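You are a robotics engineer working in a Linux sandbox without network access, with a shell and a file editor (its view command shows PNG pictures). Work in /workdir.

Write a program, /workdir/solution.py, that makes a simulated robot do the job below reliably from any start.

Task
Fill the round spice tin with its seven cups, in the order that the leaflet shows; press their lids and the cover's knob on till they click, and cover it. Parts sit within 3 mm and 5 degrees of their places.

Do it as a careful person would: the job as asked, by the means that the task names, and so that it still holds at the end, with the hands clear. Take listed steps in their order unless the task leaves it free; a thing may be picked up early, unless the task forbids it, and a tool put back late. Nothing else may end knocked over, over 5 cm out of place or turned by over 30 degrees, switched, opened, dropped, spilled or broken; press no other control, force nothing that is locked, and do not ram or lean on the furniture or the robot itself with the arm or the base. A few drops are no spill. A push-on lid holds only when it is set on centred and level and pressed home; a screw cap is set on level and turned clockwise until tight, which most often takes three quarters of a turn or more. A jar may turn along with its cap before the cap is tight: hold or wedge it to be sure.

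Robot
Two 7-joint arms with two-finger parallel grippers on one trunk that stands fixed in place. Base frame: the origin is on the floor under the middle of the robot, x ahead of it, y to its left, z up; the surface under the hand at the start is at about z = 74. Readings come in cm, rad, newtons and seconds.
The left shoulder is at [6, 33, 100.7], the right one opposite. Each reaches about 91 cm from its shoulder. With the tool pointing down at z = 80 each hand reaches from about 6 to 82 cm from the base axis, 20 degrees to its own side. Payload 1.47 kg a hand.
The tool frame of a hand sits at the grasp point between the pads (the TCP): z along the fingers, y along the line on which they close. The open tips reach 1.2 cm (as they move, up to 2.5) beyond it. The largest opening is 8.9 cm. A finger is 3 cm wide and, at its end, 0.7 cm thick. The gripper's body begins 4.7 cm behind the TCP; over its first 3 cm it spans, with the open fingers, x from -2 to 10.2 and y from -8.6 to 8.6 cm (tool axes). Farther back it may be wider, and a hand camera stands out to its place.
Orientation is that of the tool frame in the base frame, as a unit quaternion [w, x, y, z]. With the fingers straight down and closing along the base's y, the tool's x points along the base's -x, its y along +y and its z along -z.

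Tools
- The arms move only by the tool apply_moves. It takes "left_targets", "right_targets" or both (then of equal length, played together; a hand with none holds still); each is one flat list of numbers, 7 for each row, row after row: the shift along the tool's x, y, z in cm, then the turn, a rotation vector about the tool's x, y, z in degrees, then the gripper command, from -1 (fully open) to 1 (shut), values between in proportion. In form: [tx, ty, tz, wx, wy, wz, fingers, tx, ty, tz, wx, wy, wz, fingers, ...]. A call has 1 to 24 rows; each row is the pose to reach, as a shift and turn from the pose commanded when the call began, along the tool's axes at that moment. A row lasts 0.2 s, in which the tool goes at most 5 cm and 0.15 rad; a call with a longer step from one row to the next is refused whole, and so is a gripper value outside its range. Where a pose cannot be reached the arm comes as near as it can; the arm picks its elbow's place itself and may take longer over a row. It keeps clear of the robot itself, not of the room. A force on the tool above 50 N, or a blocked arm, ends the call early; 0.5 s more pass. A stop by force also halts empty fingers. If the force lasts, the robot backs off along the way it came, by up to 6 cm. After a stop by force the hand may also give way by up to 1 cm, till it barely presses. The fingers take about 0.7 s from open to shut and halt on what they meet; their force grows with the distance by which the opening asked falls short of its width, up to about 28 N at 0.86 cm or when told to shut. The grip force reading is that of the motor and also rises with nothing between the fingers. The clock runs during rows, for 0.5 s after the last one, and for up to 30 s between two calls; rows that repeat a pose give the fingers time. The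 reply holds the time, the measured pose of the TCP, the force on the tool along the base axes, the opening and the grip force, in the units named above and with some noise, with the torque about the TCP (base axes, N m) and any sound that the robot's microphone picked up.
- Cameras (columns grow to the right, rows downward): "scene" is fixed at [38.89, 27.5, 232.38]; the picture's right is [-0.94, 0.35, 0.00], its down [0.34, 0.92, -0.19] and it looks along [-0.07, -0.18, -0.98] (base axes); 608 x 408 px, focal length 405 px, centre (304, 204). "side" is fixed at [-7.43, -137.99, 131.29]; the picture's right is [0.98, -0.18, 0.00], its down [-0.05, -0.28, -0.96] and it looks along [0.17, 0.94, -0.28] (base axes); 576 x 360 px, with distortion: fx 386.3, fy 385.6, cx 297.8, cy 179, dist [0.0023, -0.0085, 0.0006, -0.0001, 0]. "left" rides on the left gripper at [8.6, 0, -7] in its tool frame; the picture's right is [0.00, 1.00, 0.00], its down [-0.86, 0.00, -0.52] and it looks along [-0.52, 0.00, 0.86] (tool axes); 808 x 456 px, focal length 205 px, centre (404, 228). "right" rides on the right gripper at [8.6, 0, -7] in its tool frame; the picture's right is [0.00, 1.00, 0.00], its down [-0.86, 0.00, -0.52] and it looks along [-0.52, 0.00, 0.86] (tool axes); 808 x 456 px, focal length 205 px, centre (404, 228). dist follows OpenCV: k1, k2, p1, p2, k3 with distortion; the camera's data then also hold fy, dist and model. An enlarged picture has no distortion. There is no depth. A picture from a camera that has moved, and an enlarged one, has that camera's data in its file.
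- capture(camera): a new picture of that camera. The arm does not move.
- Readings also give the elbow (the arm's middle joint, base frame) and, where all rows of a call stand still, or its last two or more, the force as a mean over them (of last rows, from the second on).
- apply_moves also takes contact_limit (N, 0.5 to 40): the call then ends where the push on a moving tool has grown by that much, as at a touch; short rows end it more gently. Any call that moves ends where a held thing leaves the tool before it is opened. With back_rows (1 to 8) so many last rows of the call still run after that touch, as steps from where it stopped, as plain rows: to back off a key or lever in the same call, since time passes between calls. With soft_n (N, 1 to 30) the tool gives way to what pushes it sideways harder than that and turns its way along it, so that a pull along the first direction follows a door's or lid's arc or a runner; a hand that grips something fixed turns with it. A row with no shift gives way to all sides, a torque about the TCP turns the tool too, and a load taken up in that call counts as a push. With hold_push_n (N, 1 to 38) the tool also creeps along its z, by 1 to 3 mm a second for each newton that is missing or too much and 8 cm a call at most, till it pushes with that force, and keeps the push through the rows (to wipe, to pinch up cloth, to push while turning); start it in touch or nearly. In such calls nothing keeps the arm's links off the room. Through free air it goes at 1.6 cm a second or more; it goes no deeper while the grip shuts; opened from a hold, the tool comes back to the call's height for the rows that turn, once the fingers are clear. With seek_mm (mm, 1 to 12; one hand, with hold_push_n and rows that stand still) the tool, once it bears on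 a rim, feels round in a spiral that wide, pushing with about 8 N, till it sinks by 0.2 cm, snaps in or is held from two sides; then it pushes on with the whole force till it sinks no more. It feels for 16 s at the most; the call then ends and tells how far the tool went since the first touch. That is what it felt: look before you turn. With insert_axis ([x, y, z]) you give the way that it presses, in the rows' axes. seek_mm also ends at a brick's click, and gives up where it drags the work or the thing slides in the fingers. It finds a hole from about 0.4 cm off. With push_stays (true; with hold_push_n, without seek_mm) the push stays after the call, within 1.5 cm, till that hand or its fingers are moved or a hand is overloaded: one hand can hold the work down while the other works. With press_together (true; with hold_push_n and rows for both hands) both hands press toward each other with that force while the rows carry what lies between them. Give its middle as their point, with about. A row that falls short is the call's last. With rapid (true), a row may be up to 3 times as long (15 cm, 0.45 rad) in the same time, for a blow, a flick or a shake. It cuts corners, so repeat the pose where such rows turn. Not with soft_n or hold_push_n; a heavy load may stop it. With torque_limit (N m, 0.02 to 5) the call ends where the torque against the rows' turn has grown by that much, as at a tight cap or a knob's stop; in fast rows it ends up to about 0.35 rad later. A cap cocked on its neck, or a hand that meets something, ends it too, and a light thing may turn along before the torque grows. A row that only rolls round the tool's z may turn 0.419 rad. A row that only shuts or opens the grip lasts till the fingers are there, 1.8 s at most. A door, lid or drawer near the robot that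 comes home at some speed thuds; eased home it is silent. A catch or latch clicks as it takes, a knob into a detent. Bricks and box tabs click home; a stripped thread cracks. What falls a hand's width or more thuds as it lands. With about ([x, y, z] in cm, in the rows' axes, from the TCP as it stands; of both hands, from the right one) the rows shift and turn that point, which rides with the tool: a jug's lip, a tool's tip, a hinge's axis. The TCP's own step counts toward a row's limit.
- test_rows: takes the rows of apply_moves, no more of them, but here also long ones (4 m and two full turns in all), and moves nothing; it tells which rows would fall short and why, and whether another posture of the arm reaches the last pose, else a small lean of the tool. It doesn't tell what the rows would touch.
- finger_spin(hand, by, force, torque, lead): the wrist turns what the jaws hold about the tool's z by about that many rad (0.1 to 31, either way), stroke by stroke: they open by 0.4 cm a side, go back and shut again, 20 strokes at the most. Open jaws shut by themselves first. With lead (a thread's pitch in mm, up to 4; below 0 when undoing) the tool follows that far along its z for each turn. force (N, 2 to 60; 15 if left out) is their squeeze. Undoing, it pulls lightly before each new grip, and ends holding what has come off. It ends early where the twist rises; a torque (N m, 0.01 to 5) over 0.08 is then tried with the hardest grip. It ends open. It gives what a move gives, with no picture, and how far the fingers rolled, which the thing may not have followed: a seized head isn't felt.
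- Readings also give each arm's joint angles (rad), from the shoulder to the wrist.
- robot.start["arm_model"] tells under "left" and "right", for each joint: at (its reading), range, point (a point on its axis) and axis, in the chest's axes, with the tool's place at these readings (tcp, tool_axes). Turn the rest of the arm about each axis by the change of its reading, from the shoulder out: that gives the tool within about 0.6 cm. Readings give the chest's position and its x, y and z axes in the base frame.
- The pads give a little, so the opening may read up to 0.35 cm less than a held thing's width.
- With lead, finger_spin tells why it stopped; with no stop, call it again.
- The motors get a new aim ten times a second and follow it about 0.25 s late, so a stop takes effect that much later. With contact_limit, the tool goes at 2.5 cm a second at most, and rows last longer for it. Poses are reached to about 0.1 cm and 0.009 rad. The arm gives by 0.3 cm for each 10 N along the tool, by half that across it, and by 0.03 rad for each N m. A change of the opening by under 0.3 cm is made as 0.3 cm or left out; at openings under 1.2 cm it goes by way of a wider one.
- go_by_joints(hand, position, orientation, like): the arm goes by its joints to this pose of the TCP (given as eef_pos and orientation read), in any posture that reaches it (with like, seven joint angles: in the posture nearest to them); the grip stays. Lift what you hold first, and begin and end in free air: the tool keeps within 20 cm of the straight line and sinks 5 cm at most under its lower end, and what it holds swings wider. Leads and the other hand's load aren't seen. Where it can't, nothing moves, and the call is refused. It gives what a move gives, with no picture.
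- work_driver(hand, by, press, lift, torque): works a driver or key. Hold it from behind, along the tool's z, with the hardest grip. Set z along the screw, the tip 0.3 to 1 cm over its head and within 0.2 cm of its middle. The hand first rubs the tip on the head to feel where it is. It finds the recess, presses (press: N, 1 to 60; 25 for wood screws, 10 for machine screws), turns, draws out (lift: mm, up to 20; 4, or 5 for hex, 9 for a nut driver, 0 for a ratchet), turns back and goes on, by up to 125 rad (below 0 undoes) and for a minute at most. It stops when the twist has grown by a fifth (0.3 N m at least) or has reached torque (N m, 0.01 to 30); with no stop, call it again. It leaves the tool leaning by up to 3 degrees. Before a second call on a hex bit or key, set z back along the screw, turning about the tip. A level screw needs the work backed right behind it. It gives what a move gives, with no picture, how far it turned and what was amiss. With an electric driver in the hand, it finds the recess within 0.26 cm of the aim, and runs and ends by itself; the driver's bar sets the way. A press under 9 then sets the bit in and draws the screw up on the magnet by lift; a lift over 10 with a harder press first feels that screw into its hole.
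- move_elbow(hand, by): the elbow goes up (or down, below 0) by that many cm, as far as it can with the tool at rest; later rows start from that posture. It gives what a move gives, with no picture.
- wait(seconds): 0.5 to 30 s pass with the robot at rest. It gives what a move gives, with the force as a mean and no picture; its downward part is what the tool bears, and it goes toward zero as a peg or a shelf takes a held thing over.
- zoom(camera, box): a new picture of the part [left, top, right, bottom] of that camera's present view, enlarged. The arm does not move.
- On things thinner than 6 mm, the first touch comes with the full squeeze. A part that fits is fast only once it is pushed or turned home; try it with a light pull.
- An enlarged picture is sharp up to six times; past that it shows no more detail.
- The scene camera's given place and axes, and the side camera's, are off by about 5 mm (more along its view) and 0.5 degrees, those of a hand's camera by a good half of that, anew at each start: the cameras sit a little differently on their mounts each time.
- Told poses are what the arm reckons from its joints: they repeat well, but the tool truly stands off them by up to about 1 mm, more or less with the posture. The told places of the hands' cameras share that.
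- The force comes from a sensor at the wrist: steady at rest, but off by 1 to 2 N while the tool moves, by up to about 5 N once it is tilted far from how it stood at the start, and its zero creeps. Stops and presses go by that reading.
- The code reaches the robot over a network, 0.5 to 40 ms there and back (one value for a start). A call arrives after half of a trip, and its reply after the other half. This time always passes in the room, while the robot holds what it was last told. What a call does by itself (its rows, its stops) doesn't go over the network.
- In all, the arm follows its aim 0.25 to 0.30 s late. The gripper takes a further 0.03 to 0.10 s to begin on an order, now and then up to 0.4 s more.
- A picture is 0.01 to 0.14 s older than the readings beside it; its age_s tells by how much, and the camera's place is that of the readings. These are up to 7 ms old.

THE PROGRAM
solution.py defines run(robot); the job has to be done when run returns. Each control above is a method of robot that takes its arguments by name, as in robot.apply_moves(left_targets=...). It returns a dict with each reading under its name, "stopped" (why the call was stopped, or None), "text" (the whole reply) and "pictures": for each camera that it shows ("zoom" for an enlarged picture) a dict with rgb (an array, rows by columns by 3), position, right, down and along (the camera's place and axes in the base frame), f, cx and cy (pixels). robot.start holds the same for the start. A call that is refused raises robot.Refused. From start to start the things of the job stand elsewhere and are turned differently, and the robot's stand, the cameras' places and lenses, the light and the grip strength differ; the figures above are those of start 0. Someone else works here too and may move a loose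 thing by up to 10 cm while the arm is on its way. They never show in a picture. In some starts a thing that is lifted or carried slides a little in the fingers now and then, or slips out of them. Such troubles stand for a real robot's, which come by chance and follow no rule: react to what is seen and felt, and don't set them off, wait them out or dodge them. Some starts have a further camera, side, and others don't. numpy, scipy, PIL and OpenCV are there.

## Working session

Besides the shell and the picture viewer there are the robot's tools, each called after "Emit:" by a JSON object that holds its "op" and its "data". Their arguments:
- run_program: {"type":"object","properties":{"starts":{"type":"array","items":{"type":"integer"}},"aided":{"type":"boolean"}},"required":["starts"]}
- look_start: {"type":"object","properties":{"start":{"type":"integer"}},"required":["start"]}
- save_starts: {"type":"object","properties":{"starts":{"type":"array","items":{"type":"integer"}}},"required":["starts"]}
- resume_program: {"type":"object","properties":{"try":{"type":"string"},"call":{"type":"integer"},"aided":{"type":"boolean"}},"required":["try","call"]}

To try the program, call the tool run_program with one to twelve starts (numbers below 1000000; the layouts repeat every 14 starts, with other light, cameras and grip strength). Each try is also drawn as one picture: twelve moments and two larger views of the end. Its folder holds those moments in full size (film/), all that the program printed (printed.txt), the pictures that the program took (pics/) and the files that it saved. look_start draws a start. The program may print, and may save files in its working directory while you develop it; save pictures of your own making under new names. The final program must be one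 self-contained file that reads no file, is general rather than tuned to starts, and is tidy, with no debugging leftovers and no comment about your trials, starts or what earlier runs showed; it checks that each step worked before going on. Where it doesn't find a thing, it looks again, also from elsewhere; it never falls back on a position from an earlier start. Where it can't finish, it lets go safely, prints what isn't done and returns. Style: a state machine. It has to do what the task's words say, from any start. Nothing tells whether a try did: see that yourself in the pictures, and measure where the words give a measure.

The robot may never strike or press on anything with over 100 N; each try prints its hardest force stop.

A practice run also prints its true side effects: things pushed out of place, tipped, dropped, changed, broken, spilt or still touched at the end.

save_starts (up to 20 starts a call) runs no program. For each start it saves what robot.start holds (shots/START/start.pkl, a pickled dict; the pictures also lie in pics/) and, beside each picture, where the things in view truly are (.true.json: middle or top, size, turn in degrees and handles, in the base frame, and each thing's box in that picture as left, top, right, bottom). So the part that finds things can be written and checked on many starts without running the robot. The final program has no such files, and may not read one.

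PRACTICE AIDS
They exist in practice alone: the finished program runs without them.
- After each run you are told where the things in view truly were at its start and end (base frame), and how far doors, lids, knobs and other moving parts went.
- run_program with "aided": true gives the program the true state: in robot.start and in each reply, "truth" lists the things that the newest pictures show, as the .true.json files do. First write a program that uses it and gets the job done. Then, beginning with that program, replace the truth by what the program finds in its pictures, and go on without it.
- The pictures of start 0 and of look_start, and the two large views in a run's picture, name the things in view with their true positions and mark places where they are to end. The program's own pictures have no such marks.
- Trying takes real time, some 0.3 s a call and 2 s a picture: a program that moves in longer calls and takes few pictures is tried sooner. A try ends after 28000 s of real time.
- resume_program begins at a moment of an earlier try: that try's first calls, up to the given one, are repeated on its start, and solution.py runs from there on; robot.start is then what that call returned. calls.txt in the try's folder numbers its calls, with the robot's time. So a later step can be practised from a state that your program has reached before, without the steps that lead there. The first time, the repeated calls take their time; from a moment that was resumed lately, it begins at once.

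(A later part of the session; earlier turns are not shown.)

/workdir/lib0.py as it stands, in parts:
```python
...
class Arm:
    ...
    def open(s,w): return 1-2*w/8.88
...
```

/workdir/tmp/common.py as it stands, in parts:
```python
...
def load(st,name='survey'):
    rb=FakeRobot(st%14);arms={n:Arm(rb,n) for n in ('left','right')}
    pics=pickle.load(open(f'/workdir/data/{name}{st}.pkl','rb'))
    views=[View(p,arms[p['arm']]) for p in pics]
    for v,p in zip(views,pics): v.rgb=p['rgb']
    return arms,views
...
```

```bash
cd /workdir; cat src/p6_plan.py; cat tmp/common.py; cat tmp/d4.py; cat tmp/d6.py; cat exp.py
```

```text
# ---------------------------------------------------------------------------------------------
# Planning: which arm takes a thing, at what attitude, and along which way

LEANS = np.array([0, 6, 12, 18, 25, 32, 40, 48])
ROLLS = np.arange(-140, 141, 7)

Transfer = namedtuple("Transfer", "arm pick place spot")    # two poses; spot is set if it only goes part of the way


def finger_tip(opening):
    """How far the finger tips reach beyond the TCP; they swing on links."""
    return np.sqrt(5.5 ** 2 - (opening / 2 - 0.89) ** 2) - 3.0


def gripper_balls(opening):
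    """The gripper as balls in the tool's frame: rows of (x, y, z, radius)."""
    half, tip = opening / 2, finger_tip(opening)
    pad = [(x, half + y, tip - z, 0) for x in (-1.5, -0.75, 0, 0.75, 1.5) for y in (0, 0.7) for z in np.arange(0, 4, 0.65)]
    rib = [(x, half + 1.3, tip - z, 0) for x in (-0.75, 0, 0.75) for z in np.arange(0.8, 4, 0.65)]
    knuckle = [(0, half + y, tip - z, r) for y, z, r in ((1.0, 4.8, 1.5), (2.1, 6.3, 1.9), (3.2, 7.8, 2.1))]
    half_hand = np.array(pad + rib + knuckle + [(0, 3, -7.2, 2.7), (-1, 2, -10.5, 4.2)])
    camera_and_wrist = [(8.6, 0, -7, 2.1), (5.5, 0, -7, 1.8), (0, 0, -16, 5.5), (0, 0, -23, 6)]
    return np.vstack([half_hand, half_hand * [1, -1, 1, 1], camera_and_wrist])


def grasp_poses(kind, foot, yaw, lean):
    """The poses in which the gripper holds a thing whose foot is at this point."""
    hold = HOLDS[kind]
    yaw, lean = np.broadcast_arrays(np.atleast_1d(yaw), lean)
    slope = np.maximum(np.sin(np.radians(lean)), 1e-6)
    height = np.clip(hold.floor + 1.5 * slope, hold.low, hold.high)
    along_tip = np.minimum(0, (height - hold.floor) / slope - 1.5 + 1e-3)
    rot = attitude(yaw, lean)
    pos = foot + height[:, None] * UP - along_tip[:, None] * rot[..., 0] - finger_tip(hold.width) * rot[..., 2]
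    return np.c_[pos, yaw, lean]


def raised(poses, foot):
    """The poses straight above these, at the height at which things are carried."""
    return poses + np.r_[0, 0, CARRY_HEIGHT - foot[2], 0, 0]


def lookout(poses, foot):
    """The raised poses, drawn back so that the camera sees past the fingers to what is below."""
    poses = raised(poses, foot)
    poses[..., :2] -= (1 + 0.13 * poses[..., 4:]) * unit(poses[..., 3])
    return poses


class Planner:
    def __init__(self, arms):
        self.arms, self.scene = arms, None

    def clearance(self, arm, poses, joints, opening, ignore=(), load=None):
        """For each pose, the gap between the arm, with any load, and the nearest obstacle or the resting arm."""
        balls = gripper_balls(opening) if load is None else np.vstack([gripper_balls(opening), load])
        points = poses[:, None, :3] + balls[:, :3] @ attitude(poses[:, 3], poses[:, 4]).transpose(0, 2, 1)
        _, _, places, axes = arm.forward(joints)
        points = np.concatenate([points, places[:, [5]] + np.array([[-5], [5]]) * axes[:, [5]]], 1)
        radii = np.r_[balls[:, 3], 4.5, 4.5]
        other = next(a for a in self.arms if a is not arm)
        gap = (length(points[..., :2] - other.rest_pose[:2]) - radii).min(1) - 13
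        return np.minimum(gap, self.scene.clearance(points, radii, ignore)) if self.scene else gap

    def stances(self, arm, thing, foot, opening):
        """For each lean, the best pose in which an arm holds a thing at a place, and its merit (-inf for none)."""
        lean, roll = (grid.ravel() for grid in np.meshgrid(LEANS, ROLLS, indexing="ij"))
        poses = grasp_poses(thing.kind, foot, arm.heading(foot) + roll, lean)
        merit = np.full(len(poses), -np.inf)
        tried = np.flatnonzero((arm.reach(poses) < 92) & (abs(roll) * lean < 2600))
        ignore = [thing, *self.scene.carried_by(thing)]
        for stage, least in ((poses, 0.15), (lookout(poses, foot), 0.8), (raised(poses, foot), 0.8)):
            if len(tried):
                joints, reached = arm.solve(stage[tried])
                gap = self.clearance(arm, stage[tried], joints, opening, ignore)
                ease = -0.002 * abs(roll[tried]) - np.maximum(0.9 - joints[:, 3], 0) - np.maximum(0.3 - abs(joints[:, 5]), 0)
                if stage is poses:
                    merit[tried] = 2 * np.sqrt(np.clip(gap, 0, 1.5)) + ease
                good = reached & (gap > least)
                merit[tried[~good]], tried = -np.inf, tried[good]
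        best = merit.reshape(len(LEANS), -1).argmax(1) + len(ROLLS) * np.arange(len(LEANS))
        return poses[best], merit[best] - 0.015 * LEANS

    def transfer(self, thing, goal):
        """How to take a thing to its goal; if no arm can do that in one go, to a spot on the way."""
        hold = HOLDS[thing.kind]
        picks = {arm: self.stances(arm, thing, thing.foot, hold.width + hold.room) for arm in self.arms}
        places = {arm: self.stances(arm, thing, goal, hold.width + RELEASE_ROOM) for arm in self.arms}
        plan = self.best_pair(picks, places)
        if plan:
            return plan
        onward = {arm: np.isfinite(merit) for arm, (_, merit) in places.items()}
        for spot in self.spots(thing, {arm: np.isfinite(merit) for arm, (_, merit) in picks.items()}, onward)[:6]:
            plan = self.best_pair(picks, {arm: self.stances(arm, thing, spot, hold.width + hold.room) for arm in self.arms})
            if plan:
                return plan._replace(spot=spot)
        raise Trouble(f"no clear way to move the {thing.name}")

    def best_pair(self, picks, places):
        """The best pick and place by one arm. The lean is the same for both, so the thing stays upright."""
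        merit, arm, lean = max(((picks[arm][1][i] + places[arm][1][i], arm, i) for arm in picks for i in range(len(LEANS))),
                               key=lambda option: option[0])
        return Transfer(arm, picks[arm][0][lean], places[arm][0][lean], None) if np.isfinite(merit) else None

    def spots(self, thing, picks, onward):
        """Free spots of the table for a thing, the best first, given the leans at which each arm can bring
        it and take it on."""
        radius = BODIES[thing.kind][0][0]
        spots = level_grid([30, -40], [84, 60], 2.5, TABLE).reshape(-1, 3)
        room = np.minimum(self.scene.bare[self.scene.cells(spots)] - 2,
                          self.scene.clearance(spots[:, None] + 0.5 * UP, np.zeros(1), [thing])) - radius
        spots, room = spots[room > 1.2], room[room > 1.2]
        brought, taken = np.zeros((2, len(spots)), bool)
        for arm in self.arms:
            for lean, brings, takes in zip(LEANS, picks[arm], onward[arm]):
                if brings or takes:
                    poses = grasp_poses(thing.kind, spots, arm.heading(spots), lean)
                    reached = (arm.solve(raised(poses, spots[0]))[1] & (arm.reach(spots) > 34 + 0.6 * lean)
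                               & (arm.side * spots[:, 1] > -12))
                    brought, taken = brought | reached & brings, taken | reached & takes
        stretch = np.max([arm.reach(spots) for arm in self.arms], 0)
        merit = 100 * taken + 5 * np.minimum(room, 4) - 0.5 * np.maximum(stretch, 55) - 0.1 * length(spots - thing.foot)
        return spots[brought][np.argsort(-merit[brought])]

    def route(self, arm, goal, ignore=(), load=None):
        """Close-set poses from where an arm is to a goal, clear of everything."""
        ends = np.array([arm.pose, goal], float)
        for back, up in ((0, 0), (7, 0), (0, 8), (14, 3), (7, 12), (22, 12)):
            vias = ends + np.c_[-back * unit(arm.heading(ends)), [[up, 0, 0]] * 2]
            for corners in ([vias[0]], [vias[1]], vias) if back or up else ([],):
                poses = arm.line([ends[0], *corners, ends[1]])
                joints, reached = arm.solve(poses)
                gap = self.clearance(arm, poses, joints, arm.width, ignore, load)
                smooth = (abs(np.diff(joints, axis=0)) < 0.9).all()
                if smooth and reached[3:].all() and gap.min() > min(1.0, gap[0], gap[-1]) - 0.1:
                    return poses
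        raise Trouble(f"no clear way for the {arm.name} arm")

import pickle,glob,time,sys,os
import numpy as np
np.set_printoptions(precision=2,suppress=True,linewidth=190)
for f in sorted(glob.glob('/workdir/src/p*.py')): exec(compile(open(f).read(),f,'exec'))
TRUTH=pickle.load(open('/workdir/data/truth.pkl','rb'))
class FakeRobot:
    def __init__(s,st): s.start=pickle.load(open(f'/workdir/shots/{st}/start.pkl','rb'))
def load(st,name='survey'):
    rb=FakeRobot(st%14);arms={n:Arm(rb,n) for n in ('left','right')}
    pics=pickle.load(open(f'/workdir/data/{name}{st}.pkl','rb'))
    views=[View(p,arms[p['arm']]) for p in pics]
    for v,p in zip(views,pics): v.rgb=p['rgb']
    return arms,views
def tabletint(arms,views):
    G=level_grid([32,-40],[80,40],.5,TABLE)
    for a in arms.values():
        a.table_tint=np.median(np.vstack([v.sample(G,v.tints)[v.shows(G)] for v in views if v.arm is a]),0)
def tname(n): return 'lid' if 'lid' in n else 'knob' if 'knob' in n else 'cover' if 'cover' in n else n.split()[0]
def loadscene(st):
    arms,views=load(st);tabletint(arms,views[:10])
    for n,e in pickle.load(open(f'data/cal{st}.pkl','rb')).items(): arms[n].mount_error=e
    things=[Thing(k,n,at_height(xy,TABLE)) for k,n,xy in pickle.load(open(f'data/things{st}.pkl','rb'))]
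    return arms,views,Scene(things,views[:10])
def drawscene(sc):
    H=(sc.room<=0).sum(0);im=cv2.applyColorMap(np.uint8(H*23),cv2.COLORMAP_JET);im[H==0]=60;im[(H==0)&(sc.bare==0)]=110
    im=cv2.resize(im,None,fx=2,fy=2,interpolation=0)
    for t in sc.things:
        p=(t.xy-WORK_AREA[0])/sc.CELL*2;cv2.circle(im,(int(p[1]),int(p[0])),int(BODIES[t.kind][0][0]/sc.CELL*2),(255,255,255),1)
    return im[::-1,::-1].copy()
exec(open('tmp/common.py').read())
from collections import defaultdict
WANT=[*SPICES,*['lid']*7,'knob','cover','tin']
res=defaultdict(list)
for st in range(14):
    arms,views=load(st);views=views[:10];tabletint(arms,views);t=time.time()
    S=[s for v in views for s in v.sightings(RINGS)]
    G=choose(S,WANT,1.6,1.0);calibrate(list(arms.values()),[g for g in G if g[0].kind in('cup','lid')])
    G=choose(S,WANT,.5,1.0);r=calibrate(list(arms.values()),[g for g in G if g[0].kind in('cup','lid')])
    E=[]
    for g in G:
        for s in g:
            d=s.xy-middle(g);u=middle(g)-s.view.told_place[:2];h=s.view.told_place[2]-75;res[s.kind].append([length(d),d@u/h,(u@u)/h/h])
        if g[0].kind=='tin':continue
        E.append(min((middle(g)-c[:2] for n,c in TRUTH[st] if tname(n)==g[0].name),key=length))
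    E=np.array(E);cov=np.linalg.inv(r.jac.T@r.jac)
    nxt=[(round(sc,2),m[0].name) for sc,m in group(S,.5) if all(length(middle(m)-middle(g))>4 for g in G)][:2]
    print(st,len(G),'min',min((round(sum(s.score for s in g[:3]),2),g[0].name,len(g)) for g in G),nxt,'bias',E.mean(0),'max',length(E).max().round(2),'L',arms['left'].mount_error*[1,1,1,57,57,57],'R',arms['right'].mount_error*[1,1,1,57,57,57],round(time.time()-t,1))
    pickle.dump({n:a.mount_error for n,a in arms.items()},open(f'data/cal{st}.pkl','wb'))
    pickle.dump([(g[0].kind,g[0].name,middle(g)) for g in G],open(f'data/things{st}.pkl','wb'))
print(np.sqrt(np.diag(cov))*np.tile(MOUNT_SPREAD*[1,1,1,57,57,57],2))
for k,a in res.items(): a=np.array(a);print(k,np.percentile(a[:,0],[50,90,99]),'dz',(a[:,1].sum()/a[:,2].sum()).round(3))
exec(open('tmp/common.py').read())
ims=[]
for st in range(14):
    t=time.time();arms,views,sc=loadscene(st);t=time.time()-t
    out=[]
    for v in views[:10]:
        if v.shows(circle(at_height(sc.tin.xy,80.5),9.6)).all():
            sc.tin_yaw=0;ok=sc.measure_tin(v,sc.tin.xy);out.append((ok,round(sc.tin_yaw,1)))
    print(st,round(t,1),sc.tin.xy,out)
    ims.append(drawscene(sc))
cv2.imwrite('tmp/a.png',np.vstack([np.hstack(ims[i:i+3]) for i in (0,3,6,9)]))
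import pickle
np.set_printoptions(precision=2,suppress=True,linewidth=170)
LOG=[]
def run(robot):
    L=Arm(robot,'left');R=Arm(robot,'right');out=[]
    def go(a,p):
        P=a.line([a.pose,p]);ok=a.solve(P)[1]
        if not ok[1:].all(): print('unreachable',a.name,p,ok.astype(int))
        a.follow(P)
    def snap(a):
        r=robot.zoom(camera=a.name,box=[167,0,641,268]);out.append(dict(r['pictures']['zoom'],arm=a.name,pos=a.pos,rot=a.rot))
    go(L,[28,33,106,0,0]);
    for a in (R,L):
        s=a.side
        for p in ([46,18*s,112,-140*s,0],[48,27*s,110,-80*s,0],[42,25*s,108,0,10],[62,10*s,108,-15*s,28],[60,26*s,108,20*s,20]):
            go(a,p);snap(a)
        if a is L:
            go(a,[60,20,106,0,55]);snap(a)
        go(a,[28,33*s,106,0,0])
    pickle.dump(out,open('views.pkl','wb'))
    print(len(LOG),'max dq',np.max([abs(l[2]) for l in LOG],0),'max dp',np.max([abs(l[3]) for l in LOG],0))
    with open('log.txt','w') as f:
        for l in LOG: print(*l,file=f)
```

```bash
cd /workdir; cat lib0.py lib1.py; ls runs/003_start0 runs/003_start0/pics runs/005_start0/pics runs/006_start0/pics; cat runs/005_start0/printed.txt | head -80
```

```text
import numpy as np, cv2, time
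from scipy.spatial.transform import Rotation as Rot
def quat2R(q): return Rot.from_quat([q[1],q[2],q[3],q[0]]).as_matrix()
def R2quat(R):
    q=Rot.from_matrix(R).as_quat(); return [q[3],q[0],q[1],q[2]]
DOWN=np.diag([-1.,1,-1])
def down(yaw=0,pitch=0):
    # pitch>0: fingers lean outward (along heading)
    return Rot.from_euler('z',yaw,degrees=True).as_matrix()@Rot.from_euler('y',-pitch,degrees=True).as_matrix()@DOWN
class Arm:
    def __init__(s,robot,name):
        s.r=robot;s.n=name;s.g=-1.;s.take(robot.start);s.cp=s.p.copy();s.cR=s.R.copy()
        s.g=max(-1,min(1,1-2*s.w/8.88))
    def take(s,r):
        s.last=r
        s.p=np.array(r[s.n+'_eef_pos']);s.R=quat2R(r[s.n+'_orientation']);s.f=np.array(r[s.n+'_ft_force']);s.w=r[s.n+'_grip_width'];s.gf=r[s.n+'_gripper_force']
        s.q=r.get(s.n+'_joint angles');s.tq=np.array(r[s.n+'_wrist_torque'])
    def go(s,p=None,R=None,g=None,step=4.,astep=.13,hold=0,quiet=False,**kw):
        p=s.cp if p is None else np.array(p,float); R=s.cR if R is None else R
        g=s.g if g is None else g
        if np.linalg.norm(s.cp-s.p)>.25 and np.linalg.norm(s.f)<4 or Rot.from_matrix(s.cR.T@s.R).magnitude()>.02: s.cp,s.cR=s.p.copy(),s.R.copy()
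        p0,R0=s.cp.copy(),s.cR.copy()
        rv=Rot.from_matrix(R0.T@R).as_rotvec()
        n=int(max(1,np.ceil(np.linalg.norm(p-p0)/step),np.ceil(np.linalg.norm(rv)/astep)))
        P=[(p0+(p-p0)*k/n,R0@Rot.from_rotvec(rv*k/n).as_matrix()) for k in range(1,n+1)]
        P+=[P[-1]]*hold
        for i in range(0,len(P),24):
            rows=[]
            for pp,RR in P[i:i+24]:
                rows+=list(s.cR.T@(pp-s.cp))+list(Rot.from_matrix(s.cR.T@RR).as_rotvec(degrees=True))+[g]
            r=s.r.apply_moves(**{s.n+'_targets':[float(x) for x in rows]},**kw)
            s.take(r);s.g=g
            s.cp,s.cR=P[i:i+24][-1][0].copy(),P[i:i+24][-1][1].copy()
            if r['stopped'] or 'hold_push_n' in kw or 'out of reach' in r['text']:
                s.cp,s.cR=s.p.copy(),s.R.copy();break
        if not quiet: s.show(p,R)
        return r
    def show(s,p=None,R=None):
        r=s.last
        e='' if p is None else f"err {np.round(s.p-p,2)} {np.degrees(Rot.from_matrix(R.T@s.R).as_rotvec()).round(2)}"
        extra={k:v for k,v in r.items() if not k.startswith(('left_','right_','chest')) and 'joints allow' not in k and k not in('text','truth','pictures','clock','stopped')}
        print(f"t={r.get('clock')} {s.n} p={s.p} {e} f={s.f} tq={s.tq} w={s.w} gf={s.gf} {(r['stopped'] or '')[:150]} {extra or ''}")
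    def open(s,w): return 1-2*w/8.88
def proj(pic,P):
    d=np.array(P,float)-pic['position']
    z=d@pic['along']
    return np.stack([pic['cx']+pic['f']*(d@pic['right'])/z,pic['cy']+pic['f']*(d@pic['down'])/z],-1)
def zoom_at(robot,arm,P,mag):
    c=arm.p+arm.R@np.array([8.6,0,-7]);pic=dict(position=c,right=arm.R@[0,1,0],down=arm.R@[-.857,0,-.515],along=arm.R@[-.515,0,.857],f=204.7,cx=404,cy=228)
    u,v=proj(pic,P);w,h=404/mag,228/mag
    u=np.clip(u,w,808-w);v=np.clip(v,h,456-h)
    return robot.zoom(camera=arm.n,box=[int(u-w),int(v-h),int(u+w),int(v+h)])['pictures']['zoom']

def zoom_fixed(robot,cam,P,mag):
    pic=robot.start['pictures'][cam];H,W=pic['rgb'].shape[:2]
    u,v=proj(pic,P);w,h=W/2/mag,H/2/mag
    u=np.clip(u,w,W-w);v=np.clip(v,h,H-h)
    return robot.zoom(camera=cam,box=[int(u-w),int(v-h),int(u+w),int(v+h)])['pictures']['zoom']
def ext(w):
    s=(3.5465-(4.44-w/2))/5.5
    return 1.2+5.5*np.sqrt(1-s*s)-4.204
def truth(r,name): return [t for t in r['truth'] if name in t['name']]
def snap(robot,A,P,mag):
    c=A.p+A.R@np.array([8.6,0,-7]);pic=dict(position=c,right=A.R@[0,1,0],down=A.R@[-.857,0,-.515],along=A.R@[-.515,0,.857],f=204.7,cx=404,cy=228)
    u,v=proj(pic,P);w,h=404/mag,228/mag
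    u=np.clip(u,w,808-w);v=np.clip(v,h,456-h)
    r=robot.zoom(camera=A.n,box=[int(u-w),int(v-h),int(u+w),int(v+h)])
    print('  truth',[(t['name'],t['centre'],t['tilt']) for t in r.get('truth',[]) if np.linalg.norm(np.array(t['centre'])-P)<5])
    return r
def at(A,p,R=None,**kw):
    A.go(p,R,quiet=True,**kw)
    for i in range(2):
        e=np.array(p)-A.p
        if np.linalg.norm(e)<.03 or np.linalg.norm(e)>.3:break
        A.go(A.cp+e,quiet=True)
    A.show(np.array(p),A.cR)
import numpy as np, cv2
from scipy.spatial.transform import Rotation
def attitude(yaw, lean):
    cy, sy, cl, sl = np.cos(np.radians(yaw)), np.sin(np.radians(yaw)), np.cos(np.radians(lean)), np.sin(np.radians(lean))
    return np.array([[cy*cl, sy, cy*sl],[sy*cl, -cy, sy*sl],[sl, 0, -cl]])
def ext(w):
    s=(3.5465-(4.44-w/2))/5.5
    return 1.2+5.5*np.sqrt(1-s*s)-4.204
class Hand:
    def __init__(s,robot,name):
        s.robot,s.name=robot,name
        m=robot.start['arm_model'][name] if 'arm_model' in robot.start else None
        s.shoulder=np.array([6,33 if name=='left' else -33,100.7]);s.sign=1 if name=='left' else -1
        s.read(robot.start);s.sync();s.opening=s.width
    def read(s,r):
        s.r=r;n=s.name
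        s.pos=np.array(r[n+'_eef_pos']);w,x,y,z=r[n+'_orientation'];s.rot=Rotation.from_quat([x,y,z,w]).as_matrix()
        s.force=np.array(r[n+'_ft_force']);s.width=r[n+'_grip_width'];s.q=np.array(r[n+'_joint angles'])
    def heading(s,p): return np.degrees(np.arctan2(p[1]-s.shoulder[1],p[0]-s.shoulder[0]))
    def sync(s):
        s.aim,s.aimrot=s.pos.copy(),s.rot.copy()
        yaw=np.degrees(np.arctan2(s.rot[0,1],-s.rot[1,1]));near=s.heading(s.pos)+s.sign*np.degrees(s.q[6])
        s.yaw=near+(yaw-near+180)%360-180;s.lean=np.degrees(np.arctan2(s.rot[2,0],-s.rot[2,2]))
    def go(s,p=None,yaw=None,lean=None,opening=None,step=4.5,hold=0,quiet=False,**kw):
        p=s.aim if p is None else np.array(p,float);yaw=s.yaw if yaw is None else yaw;lean=s.lean if lean is None else lean
        if opening is not None:s.opening=opening
        n=int(max(1,np.ceil(np.linalg.norm(p-s.aim)/step),np.ceil(np.hypot(yaw-s.yaw,lean-s.lean)/7.5)))
        P=[(s.aim+(p-s.aim)*k/n,s.yaw+(yaw-s.yaw)*k/n,s.lean+(lean-s.lean)*k/n) for k in range(1,n+1)];P+=[P[-1]]*hold
        for i in range(0,len(P),24):
            rows=[]
            for pp,y,l in P[i:i+24]:
                rows+=[*(s.aimrot.T@(pp-s.aim)),*Rotation.from_matrix(s.aimrot.T@attitude(y,l)).as_rotvec(degrees=True),np.clip(1-2*s.opening/8.88,-1,1)]
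            r=s.robot.apply_moves(**{s.name+'_targets':[float(x) for x in rows]},**kw);s.read(r)
            s.aim,s.yaw,s.lean=pp.copy(),y,l;s.aimrot=attitude(y,l)
            if r['stopped'] or 'out of reach' in r['text']: s.sync();break
        if not quiet:
            extra={k:v for k,v in r.items() if not k.startswith(('left_','right_','chest','stopped')) and 'joints allow' not in k and k not in('text','truth','pictures','clock')}
            print(f"t={r['clock']} {s.name} p={s.pos} e={(s.pos-p).round(2)} r={Rotation.from_matrix(attitude(yaw,lean).T@s.rot).as_rotvec(degrees=True).round(1)} f={s.force} w={s.width} q={s.q.round(2)} el={r[s.name+'_elbow']} {(r['stopped'] or '')[:90]} {extra or ''}")
        return r
    def snap(s,P,mag):
        R=s.rot@np.array([[0,1,0],[-.857,0,-.515],[-.515,0,.857]]).T
        d=(np.array(P)-s.pos-s.rot@[8.6,0,-7])@R
        u,v=404+204.7*d[0]/d[2],228+204.7*d[1]/d[2];w,h=404/mag,228/mag
        u=np.clip(u,w,808-w);v=np.clip(v,h,456-h)
        return s.robot.zoom(camera=s.name,box=[int(u-w),int(v-h),int(u+w),int(v+h)])
runs/003_start0:
calls.txt
film
film.png
pics
printed.txt
solution.py

runs/003_start0/pics:
000_left.json
000_left.png
000_right.json
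000_right.png
000_scene.json
000_scene.png
000_side.json
000_side.png
002_zoom.json
002_zoom.png
004_zoom.json
004_zoom.png
007_zoom.json
007_zoom.png
009_zoom.json
009_zoom.png
011_zoom.json
011_zoom.png
015_zoom.json
015_zoom.png
016_zoom.json
016_zoom.png
017_zoom.json
017_zoom.png

runs/005_start0/pics:
000_left.json
000_left.png
000_right.json
000_right.png
000_scene.json
000_scene.png
000_side.json
000_side.png
006_zoom.json
006_zoom.png
010_zoom.json
010_zoom.png
015_zoom.json
015_zoom.png
020_zoom.json
020_zoom.png
027_zoom.json
027_zoom.png
034_zoom.json
034_zoom.png
049_zoom.json
049_zoom.png
052_zoom.json
052_zoom.png
060_zoom.json
060_zoom.png
077_zoom.json
077_zoom.png
084_zoom.json
084_zoom.png
106_zoom.json
106_zoom.png
109_zoom.json
109_zoom.png
114_zoom.json
114_zoom.png
124_zoom.json
124_zoom.png

runs/006_start0/pics:
048_zoom.json
048_zoom.png
050_zoom.json
050_zoom.png
054_zoom.json
054_zoom.png
065_zoom.json
065_zoom.png
081_zoom.json
081_zoom.png
089_zoom.json
089_zoom.png
102_zoom.json
102_zoom.png
105_zoom.json
105_zoom.png
110_zoom.json
110_zoom.png
120_zoom.json
120_zoom.png
t=2.4 left p=[49.83  9.26 84.97] err [ 0.03 -0.04 -0.03] [-0.04 -0.16 -0.  ] f=[ 0.   0.1 -0.1] tq=[-0.02  0.    0.  ] w=6.0 gf=0.0 stop=None {"left joints allow a turn about the tool's z of": [1.396, -5.236]} pics=[]
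t=4.1 left p=[49.81  9.3  78.82] err [0.01 0.   0.01] [ 0.06 -0.1   0.16] f=[-0.1 -0.1  0. ] tq=[ 0.02 -0.01  0.  ] w=6.0 gf=0.1 stop=None {"left joints allow a turn about the tool's z of": [2.094, -5.411]} pics=[]
t=5.8 left p=[49.83  9.29 78.82] err [ 0.08 -0.03  0.04] [0.26 0.02 0.16] f=[-0.2 -0.2  2.2] tq=[ 0.06 -0.06  0.  ] w=4.53 gf=27.9 stop=None {"left joints allow a turn about the tool's z of": [2.094, -5.411]} pics=[]
  truth [('turmeric cup', [49.9, 9.3, 76.0], 0)]
t=7.0 left p=[49.77  9.33 86.94] err [-0.03  0.03 -0.06] [0.1  0.06 0.16] f=[ 0.1  0.  -0.7] tq=[0.01 0.02 0.  ] w=4.53 gf=27.6 stop=None {"left joints allow a turn about the tool's z of": [1.396, -5.236]} pics=[]
t=8.5 left p=[49.8   9.31 86.94]  f=[-0.1  0.  -0.7] tq=[-0.01 -0.02  0.01] w=4.53 gf=27.8 stop=None {} pics=[]
t=10.1 left p=[64.96  2.25 86.91] err [-0.04 -0.1  -0.09] [-0.    0.    0.16] f=[ 0.2 -0.2 -0.9] tq=[0.02 0.01 0.  ] w=4.53 gf=28.1 stop=None {"left joints allow a turn about the tool's z of": [1.571, -5.061]} pics=[]
  truth [('turmeric cup', [65.0, 2.3, 84.1], 0)]
t=12.6 left p=[65.01  2.32 81.6 ] err [ 0.01 -0.03 -0.01] [ 0.06 -0.1   0.16] f=[ 0.   0.  -0.6] tq=[ 0.   -0.01  0.  ] w=4.53 gf=27.4 stop=None {"left joints allow a turn about the tool's z of": [1.571, -5.061]} pics=[]
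  truth [('turmeric cup', [65.0, 2.3, 78.8], 0)]
t=16.2 left p=[65.02  2.33 79.21] err [ 0.05 -0.08  0.87] [ 0.06 -0.1   0.16] f=[ 0.3 -0.2  0. ] tq=[0.   0.02 0.  ] w=4.53 gf=28.0 stop=stopped in row 15 (left hand): the force on the tool changed by as much as was asked; the commanded pose now lies on the row's line, as far along as the tool got {"left joints allow a turn about the tool's z of": [1.571, -5.061], 'stopped in row 15 (left hand)': "the force on the tool changed by as much as was asked; the commanded pose now lies on the row's line, as far along as the tool got"} pics=[]
clock: 16.2
left_eef_pos: [65.02, 2.33, 79.21]
left_orientation: [0.001, -0.499, 0.867, 0.0]
left_ft_force: [0.3, -0.2, 0.0]
left_wrist_torque: [0.0, 0.02, 0.0]
left_grip_width: 4.53
left_gripper_force: 28.0
left_joint angles: [0.557, 0.873, -0.117, 1.264, 0.105, 1.009, -1.672]
left_elbow: [28.2, 19.89, 115.5]
right_eef_pos: [43.12, -16.8, 106.77]
right_orientation: [0.0, 0.0, 1.0, 0.0]
right_ft_force: [-0.2, 0.3, 0.1]
right_wrist_torque: [-0.05, -0.03, 0.0]
right_grip_width: 8.88
right_gripper_force: 0.1
right_joint angles: [1.145, -0.319, -0.621, 2.011, -0.187, 1.396, -2.562]
right_elbow: [6.72, -39.0, 129.9]
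left joints allow a turn about the tool's z of: [1.571, -5.061]
chest position: [0.0, -0.01, 100.7]
chest axes: [[1.0, 0.0, 0.0], [0.0, 1.0, 0.0], [0.0, 0.0, 1.0]]
stopped in row 15 (left hand): the force on the tool changed by as much as was asked; the commanded pose now lies on the row's line, as far along as the tool got
t=17.5 left p=[64.95  2.38 79.22] err [-0.07  0.05  0.01] [0. 0. 0.] f=[0.1 0.1 0. ] tq=[-0.01  0.03  0.  ] w=5.24 gf=0.0 stop=None {"left joints allow a turn about the tool's z of": [1.571, -5.061]} pics=[]
t=18.5 left p=[64.94  2.37 86.92] err [-0.06  0.02 -0.08] [0. 0. 0.] f=[ 0.  -0.1 -0.4] tq=[ 0.01 -0.01  0.  ] w=5.24 gf=0.1 stop=None {"left joints allow a turn about the tool's z of": [1.571, -5.061]} pics=[]
  truth [('turmeric cup', [65.1, 2.3, 76.4], 0)]
t=20.2 left p=[53.8  17.59 84.97] err [-0.1  -0.01 -0.03] [ 0.2   0.11 -0.06] f=[-0.1 -0.2  0. ] tq=[ 0.03 -0.01  0.  ] w=2.65 gf=0.1 stop=None {"left joints allow a turn about the tool's z of": [1.222, -5.411]} pics=[]
t=21.1 left p=[53.9  17.61 78.08] err [ 0.    0.01 -0.  ] [ 0.1   0.06 -0.06] f=[0.1 0.1 0.3] tq=[-0.02  0.    0.  ] w=2.65 gf=0.0 stop=None {"left joints allow a turn about the tool's z of": [1.92, -5.585]} pics=[]
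t=23.6 left p=[53.85 17.65 77.36] err [-0.05  0.05  0.48] [0.04 0.16 0.1 ] f=[-0.2 -0.2  0.4] tq=[ 0.04 -0.01  0.01] w=2.65 gf=0.1 stop=stopped in row 9 (left hand): the force on the tool changed by as much as was asked; the commanded pose now lies on the row's line, as far along as the tool got {"left joints allow a turn about the tool's z of": [1.92, -5.585], 'stopped in row 9 (left hand)': "the force on the tool changed by as much as was asked; the commanded pose now lies on the row's line, as far along as the tool got"} pics=[]
t=24.3 left p=[53.83 17.65 77.48] err [-0.02  0.   -0.03] [0. 0. 0.] f=[-0.2 -0.1  0. ] tq=[ 0.03 -0.03  0.01] w=2.65 gf=0.2 stop=None {"left joints allow a turn about the tool's z of": [1.92, -5.585]} pics=[]
t=25.5 left p=[53.83 17.65 77.48] err [-0.02  0.   -0.03] [0. 0. 0.] f=[-0.3 -0.1  0.1] tq=[ 0.03 -0.06  0.01] w=1.24 gf=27.7 stop=None {"left joints allow a turn about the tool's z of": [1.92, -5.585]} pics=[]
  truth [('window cup lid', [53.9, 17.6, 75.0], 0)]
t=26.4 left p=[53.85 17.57 85.04] err [-0.05 -0.03  0.04] [-0.1  -0.06  0.  ] f=[ 0.   0.2 -0.1] tq=[-0.03  0.    0.  ] w=1.24 gf=27.8 stop=None {"left joints allow a turn about the tool's z of": [1.222, -5.411]} pics=[]
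t=28.0 left p=[65.03  2.31 84.99] err [ 0.03 -0.04 -0.01] [-0.04 -0.16  0.  ] f=[ 0.2 -0.1  0.2] tq=[0.   0.02 0.  ] w=1.24 gf=28.0 stop=None {"left joints allow a turn about the tool's z of": [1.571, -5.061]} pics=[]
t=31.9 left p=[64.96  2.42 82.65] err [-0.04  0.07  0.05] [-0.04 -0.16  0.  ] f=[ 0.  -0.1  0.1] tq=[0.04 0.01 0.  ] w=1.24 gf=28.0 stop=None {"left joints allow a turn about the tool's z of": [1.571, -5.061]} pics=[]
  truth [('turmeric cup', [65.1, 2.3, 76.4], 0), ('window cup lid', [65.0, 2.4, 80.2], 0)]
t=35.5 left p=[64.99  2.36 81.28] err [ 0.05 -0.05  0.64] [-0.04 -0.16  0.  ] f=[0.  0.  0.1] tq=[ 0.01 -0.01  0.  ] w=1.24 gf=28.0 stop=stopped in row 15 (left hand): the force on the tool changed by as much as was asked; the commanded pose now lies on the row's line, as far along as the tool got {"left joints allow a turn about the tool's z of": [1.571, -5.061], 'stopped in row 15 (left hand)': "the force on the tool changed by as much as was asked; the commanded pose now lies on the row's line, as far along as the tool got"} pics=[]
t=36.6 left p=[65.    2.36 81.27] err [0.01 0.   0.11] [0. 0. 0.] f=[-0.1  0.1  2.3] tq=[0.02 0.01 0.  ] w=1.24 gf=27.7 stop=None {"left joints allow a turn about the tool's z of": [1.571, -5.061]} pics=[]
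t=37.8 left p=[65.    2.35 81.27] err [ 0.01 -0.01  0.23] [0. 0. 0.] f=[-0.7  0.5  3.7] tq=[0.02 0.02 0.  ] w=1.24 gf=27.5 stop=None {"left joints allow a turn about the tool's z of": [1.571, -5.061]} pics=[]
t=38.9 left p=[65.02  2.34 81.27] err [ 0.03 -0.02  0.35] [0. 0. 0.] f=[-1.2  0.8  5.3] tq=[0.03 0.05 0.  ] w=1.24 gf=28.1 stop=None {"left joints allow a turn about the tool's z of": [1.571, -5.061]} pics=[]
t=40.1 left p=[65.02  2.34 81.26] err [ 0.03 -0.02  0.46] [ 0.26  0.01 -0.1 ] f=[-1.2  0.7  7.2] tq=[0.08 0.05 0.  ] w=1.24 gf=28.2 stop=None {"left joints allow a turn about the tool's z of": [1.571, -5.061]} pics=[]
t=41.2 left p=[65.03  2.33 81.26] err [ 0.04 -0.03  0.58] [ 0.26  0.01 -0.1 ] f=[-1.7  1.1  8.5] tq=[0.06 0.08 0.  ] w=1.24 gf=27.9 stop=None {"left joints allow a turn about the tool's z of": [1.571, -5.061]} pics=[]
t=42.4 left p=[65.05  2.35 81.26] err [ 0.06 -0.01  0.7 ] [ 0.26  0.01 -0.1 ] f=[-2.2  1.4  9.8] tq=[0.07 0.1  0.  ] w=1.24 gf=27.7 stop=None {"left joints allow a turn about the tool's z of": [1.571, -5.061]} pics=[]
t=43.5 left p=[65.08  2.33 81.26] err [ 0.09 -0.03  0.82] [ 0.26  0.01 -0.1 ] f=[-2.8  1.7 11.3] tq=[0.08 0.11 0.  ] w=1.24 gf=27.6 stop=None {"left joints allow a turn about the tool's z of": [1.571, -5.061]} pics=[]
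t=44.7 left p=[65.13  2.31 81.26] err [ 0.14 -0.05  0.94] [ 0.36  0.07 -0.  ] f=[-3.2  1.9 12.6] tq=[0.1  0.12 0.  ] w=1.24 gf=28.0 stop=None {"left joints allow a turn about the tool's z of": [1.571, -5.061]} pics=[]
t=45.9 left p=[65.14  2.3  81.25] err [ 0.15 -0.06  1.05] [ 0.41 -0.03 -0.  ] f=[-2.7  1.8 13.4] tq=[0.08 0.1  0.  ] w=1.24 gf=27.9 stop=None {"left joints allow a turn about the tool's z of": [1.571, -5.061]} pics=[]
t=47.0 left p=[65.2   2.28 81.22] err [ 0.21 -0.08  1.14] [ 0.51  0.03 -0.  ] f=[-3.8  2.3 16.1] tq=[0.1 0.1 0. ] w=1.24 gf=27.5 stop=None {"left joints allow a turn about the tool's z of": [1.571, -5.061]} pics=[]
  truth [('turmeric cup', [65.2, 2.3, 76.4], 0), ('window cup lid', [65.2, 2.2, 78.8], 0)]
t=48.4 left p=[65.16  2.26 81.47] err [-0.04 -0.02 -0.05] [ 0.04  0.16 -0.  ] f=[-0.2  0.   0.1] tq=[ 0.02 -0.03  0.01] w=2.6 gf=0.1 stop=None {"left joints allow a turn about the tool's z of": [1.571, -5.061], 'heard': 'snap'} pics=[]
t=49.3 left p=[64.96  2.39 87.03] err [-0.04  0.04  0.03] [ 0.16 -0.04 -0.16] f=[-0.2 -0.3 -0.3] tq=[ 0.05 -0.03 -0.01] w=2.6 gf=0.1 stop=None {"left joints allow a turn about the tool's z of": [1.571, -5.061]} pics=[]
  truth [('turmeric cup', [65.2, 2.3, 76.4], 0), ('window cup lid', [65.2, 2.3, 78.7], 0)]
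t=51.9 left p=[44.92 24.96 99.98] err [-0.08 -0.04 -0.02] [ 0.2   0.11 -0.16] f=[-0.3 -0.1  0. ] tq=[ 0.02 -0.04  0.  ] w=2.65 gf=0.1 stop=None {"left joints allow a turn about the tool's z of": [1.222, -5.061]} pics=[]
t=55.0 right p=[ 53.43 -18.74  99.67] err [-6.57  1.26  4.67] [ 0.1  -0.24 38.66] f=[-0.2  0.2  0. ] tq=[-0.05 -0.02  0.  ] w=8.88 gf=0.0 stop=None {'right hand out of reach, approached as far as the arm can': 'row 9 (row 9: joint 7 at its end (1 is at the shoulder); short by 0.6 cm and 0.052 rad)', "right joints allow a turn about the tool's z of": [6.109, 0.0]} pics=[]
t=56.6 right p=[ 53.45 -18.76  99.57] err [-6.55  1.24  4.57] [  0.31  -0.26 128.66] f=[-0.1  0.  -0.1] tq=[ 0.   -0.01  0.  ] w=8.88 gf=0.1 stop=None {'right hand out of reach, approached as far as the arm can': 'row 1 (row 1: joint 7 at its end (1 is at the shoulder); short by 0.5 cm and 0.122 rad)', "right joints allow a turn about the tool's z of": [6.109, 0.0]} pics=[]
t=57.9 right p=[ 53.49 -18.71  99.55] err [-22.09  -2.24  13.11] [-11.22  -5.39 128.27] f=[-0.2  0.1  0.1] tq=[-0.02 -0.02  0.01] w=4.49 gf=0.1 stop=None {'right hand out of reach, approached as far as the arm can': 'row 1 (row 1: joint 7 at its end (1 is at the shoulder); short by 1.4 cm and 0.122 rad)', "right joints allow a turn about the tool's z of": [6.109, 0.0]} pics=[]
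t=58.7 right p=[ 53.61 -18.78  99.32] err [-21.97  -2.31  21.68] [0. 0. 0.] f=[-0.3 -0.2 -0.2] tq=[ 0.03 -0.03  0.  ] w=4.49 gf=0.0 stop=None {'right hand out of reach, approached as far as the arm can': 'row 1 (row 1: joint 7 at its end (1 is at the shoulder); short by 3.6 cm and 0.0 rad)', "right joints allow a turn about the tool's z of": [6.109, 0.0]} pics=[]
t=59.8 right p=[ 53.61 -18.78  99.32] err [0. 0. 0.] [0. 0. 0.] f=[-0.4  0.  -0.2] tq=[-0.01 -0.04  0.  ] w=0.0 gf=22.0 stop=None {"right joints allow a turn about the tool's z of": [6.109, 0.0]} pics=[]
  truth [('black cover knob', [76.0, -16.4, 75.4], 0)]
t=60.6 right p=[ 53.73 -18.82  99.11] err [-21.85  -2.35  12.67] [0. 0. 0.] f=[-0.5 -0.1 -0.2] tq=[ 0.01 -0.06  0.  ] w=0.0 gf=22.0 stop=None {'right hand out of reach, approached as far as the arm can': 'row 1 (row 1: joint 7 at its end (1 is at the shoulder); short by 3.5 cm and 0.0 rad)', "right joints allow a turn about the tool's z of": [6.109, 0.0]} pics=[]
t=62.1 right p=[55.45 -4.07 86.39] err [-0.13  0.   -0.05] [-0.12  0.2   0.1 ] f=[-0.4  0.2 -0.1] tq=[-0.02 -0.05  0.  ] w=0.0 gf=21.5 stop=None {"right joints allow a turn about the tool's z of": [6.109, 0.0]} pics=[]
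t=63.1 right p=[55.47 -4.05 78.5 ] err [-0.11  0.02  0.06] [-0.16  0.04 -0.06] f=[-0.4 -0.4  0.1] tq=[ 0.03 -0.02  0.  ] w=0.0 gf=21.5 stop=None {"right joints allow a turn about the tool's z of": [5.934, 0.0]} pics=[]
t=65.2 right p=[55.47 -4.06 77.86] err [-0.11  0.01  0.92] [-0.16  0.04  0.1 ] f=[-0.1 -0.3 -0.1] tq=[ 0.05 -0.01  0.  ] w=0.0 gf=22.1 stop=stopped in row 8 (right hand): the force on the tool changed by as much as was asked; the commanded pose now lies on the row's line, as far along as the tool got {"right joints allow a turn about the tool's z of": [5.934, 0.0], 'stopped in row 8 (right hand)': "the force on the tool changed by as much as was asked; the commanded pose now lies on the row's line, as far along as the tool got"} pics=[]
t=66.8 right p=[55.49 -4.09 77.86] err [ 0.02 -0.03  0.  ] [0. 0. 0.] f=[-0.9 -0.8 -0.5] tq=[ 0.03 -0.03 -0.04] w=4.49 gf=0.1 stop=None {"right joints allow a turn about the tool's z of": [5.934, 0.0]} pics=[]
t=68.1 right p=[55.55 -4.12 92.87] err [ 0.06 -0.03  0.01] [-0.    0.   -0.16] f=[-0.1 -0.1 -0.2] tq=[ 0.   -0.02 -0.01] w=4.49 gf=0.0 stop=None {"right joints allow a turn about the tool's z of": [6.109, 0.0]} pics=[]
t=70.3 right p=[ 45.03 -30.04 100.03] err [ 0.03 -0.04  0.03] [-0.02 -0.41 -0.1 ] f=[-0.5  0.4 -0.1] tq=[-0.07 -0.06 -0.01] w=4.49 gf=0.1 stop=None {"right joints allow a turn about the tool's z of": [6.283, 0.0]} pics=[]
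t=72.6 left p=[55.96 -4.1  90.09] err [-0.04 -0.1   0.09] [ 0.16 -0.   -0.16] f=[ 0.2 -0.2  0.6] tq=[0.01 0.   0.  ] w=4.53 gf=0.0 stop=None {"left joints allow a turn about the tool's z of": [2.269, -4.363]} pics=[]
t=76.0 left p=[56.02 -4.04 77.73] err [ 0.02 -0.04  0.06] [ 0.32  0.16 -0.16] f=[ 2.9 -0.9  6.4] tq=[0.02 0.05 0.  ] w=5.08 gf=2.7 stop=None {"left joints allow a turn about the tool's z of": [2.618, -4.538]} pics=[]
t=81.6 left p=[56.01 -4.12 78.06] err [ 0.16 -0.22  0.68] [-0.24  0.89 -0.4 ] f=[-0.2  1.2 13.5] tq=[-0.16  0.33  0.19] w=3.68 gf=12.4 stop=None {"left joints allow a turn about the tool's z of": [2.618, -4.538]} pics=[]
  truth []
t=83.0 left p=[55.85 -4.   87.79] err [-0.15  0.   -0.21] [-0.24  0.08  0.16] f=[-0.3 -0.2  0. ] tq=[ 0.05 -0.04  0.01] w=3.45 gf=12.2 stop=stopped in row 3 (left hand): the held thing left the tool; the commanded pose is now the measured one {"left joints allow a turn about the tool's z of": [2.269, -4.363], 'stopped in row 3 (left hand)': 'the held thing left the tool; the commanded pose is now the measured one'} pics=[]
t=85.4 left p=[70.95 25.58 88.  ] err [-0.05 -0.12  0.  ] [0.08 0.24 0.  ] f=[-0.1 -0.4  0. ] tq=[ 0.05 -0.02  0.  ] w=3.45 gf=11.2 stop=None {"left joints allow a turn about the tool's z of": [1.745, -4.887]} pics=[]
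```

View /workdir/start0/pics/000_scene.png

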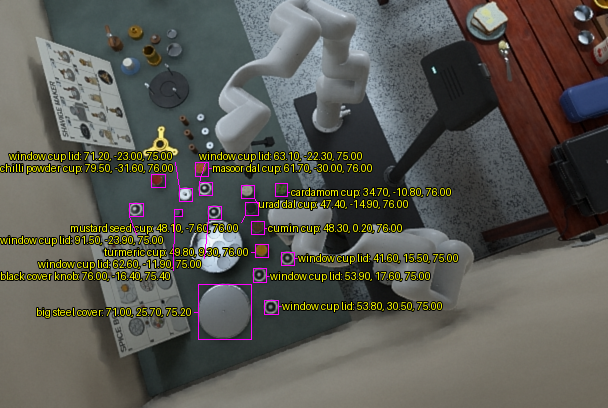

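View /workdir/start0/pics/000_left.png

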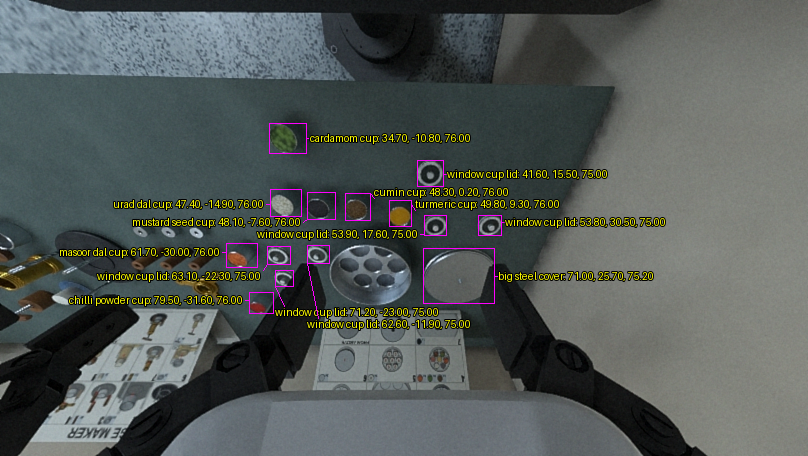

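```bash
cd /workdir; cat tmp/grid.py; python3 - <<'E'
import pickle,cv2,numpy as np
p=pickle.load(open('data/survey0.pkl','rb'))[10]
im=p['rgb'][::-1,::-1,::-1]
cv2.imwrite('tmp/a.png',cv2.resize(im,None,fx=1.5,fy=1.5,interpolation=cv2.INTER_CUBIC))
E
ls runs/002_start0/pics runs/004_start0/pics; python3 tmp/grid.py tmp/b.png 3 520 runs/005_start0/pics/*zoom.png
```

```text
import sys,numpy as np,cv2
out=sys.argv[1];cols=int(sys.argv[2]);W=int(sys.argv[3]);fs=sys.argv[4:]
ims=[]
for f in fs:
    im=cv2.imread(f);h,w=im.shape[:2]
    im=cv2.resize(im,(W,int(h*W/w)),interpolation=cv2.INTER_AREA if W<w else cv2.INTER_CUBIC)
    cv2.putText(im,'/'.join(f.split('/')[-3::2])[:-4],(3,14),0,.45,(0,255,255),1)
    ims.append(im)
H=max(i.shape[0] for i in ims)
ims=[np.pad(i,((0,H-i.shape[0]),(0,0),(0,0))) for i in ims]
while len(ims)%cols: ims.append(ims[0]*0)
cv2.imwrite(out,np.vstack([np.hstack(ims[i:i+cols]) for i in range(0,len(ims),cols)]))
runs/002_start0/pics:
000_left.json
000_left.png
000_right.json
000_right.png
000_scene.json
000_scene.png
000_side.json
000_side.png
001_zoom.json
001_zoom.png
002_zoom.json
002_zoom.png
003_zoom.json
003_zoom.png
004_zoom.json
004_zoom.png

runs/004_start0/pics:
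000_left.json
000_left.png
000_right.json
000_right.png
000_scene.json
000_scene.png
000_side.json
000_side.png
005_zoom.json
005_zoom.png
007_zoom.json
007_zoom.png
009_zoom.json
009_zoom.png
010_zoom.json
010_zoom.png
013_zoom.json
013_zoom.png
014_zoom.json
014_zoom.png
016_zoom.json
016_zoom.png
019_zoom.json
019_zoom.png
021_zoom.json
021_zoom.png
023_zoom.json
023_zoom.png
026_zoom.json
026_zoom.png
028_zoom.json
028_zoom.png
030_zoom.json
030_zoom.png
```

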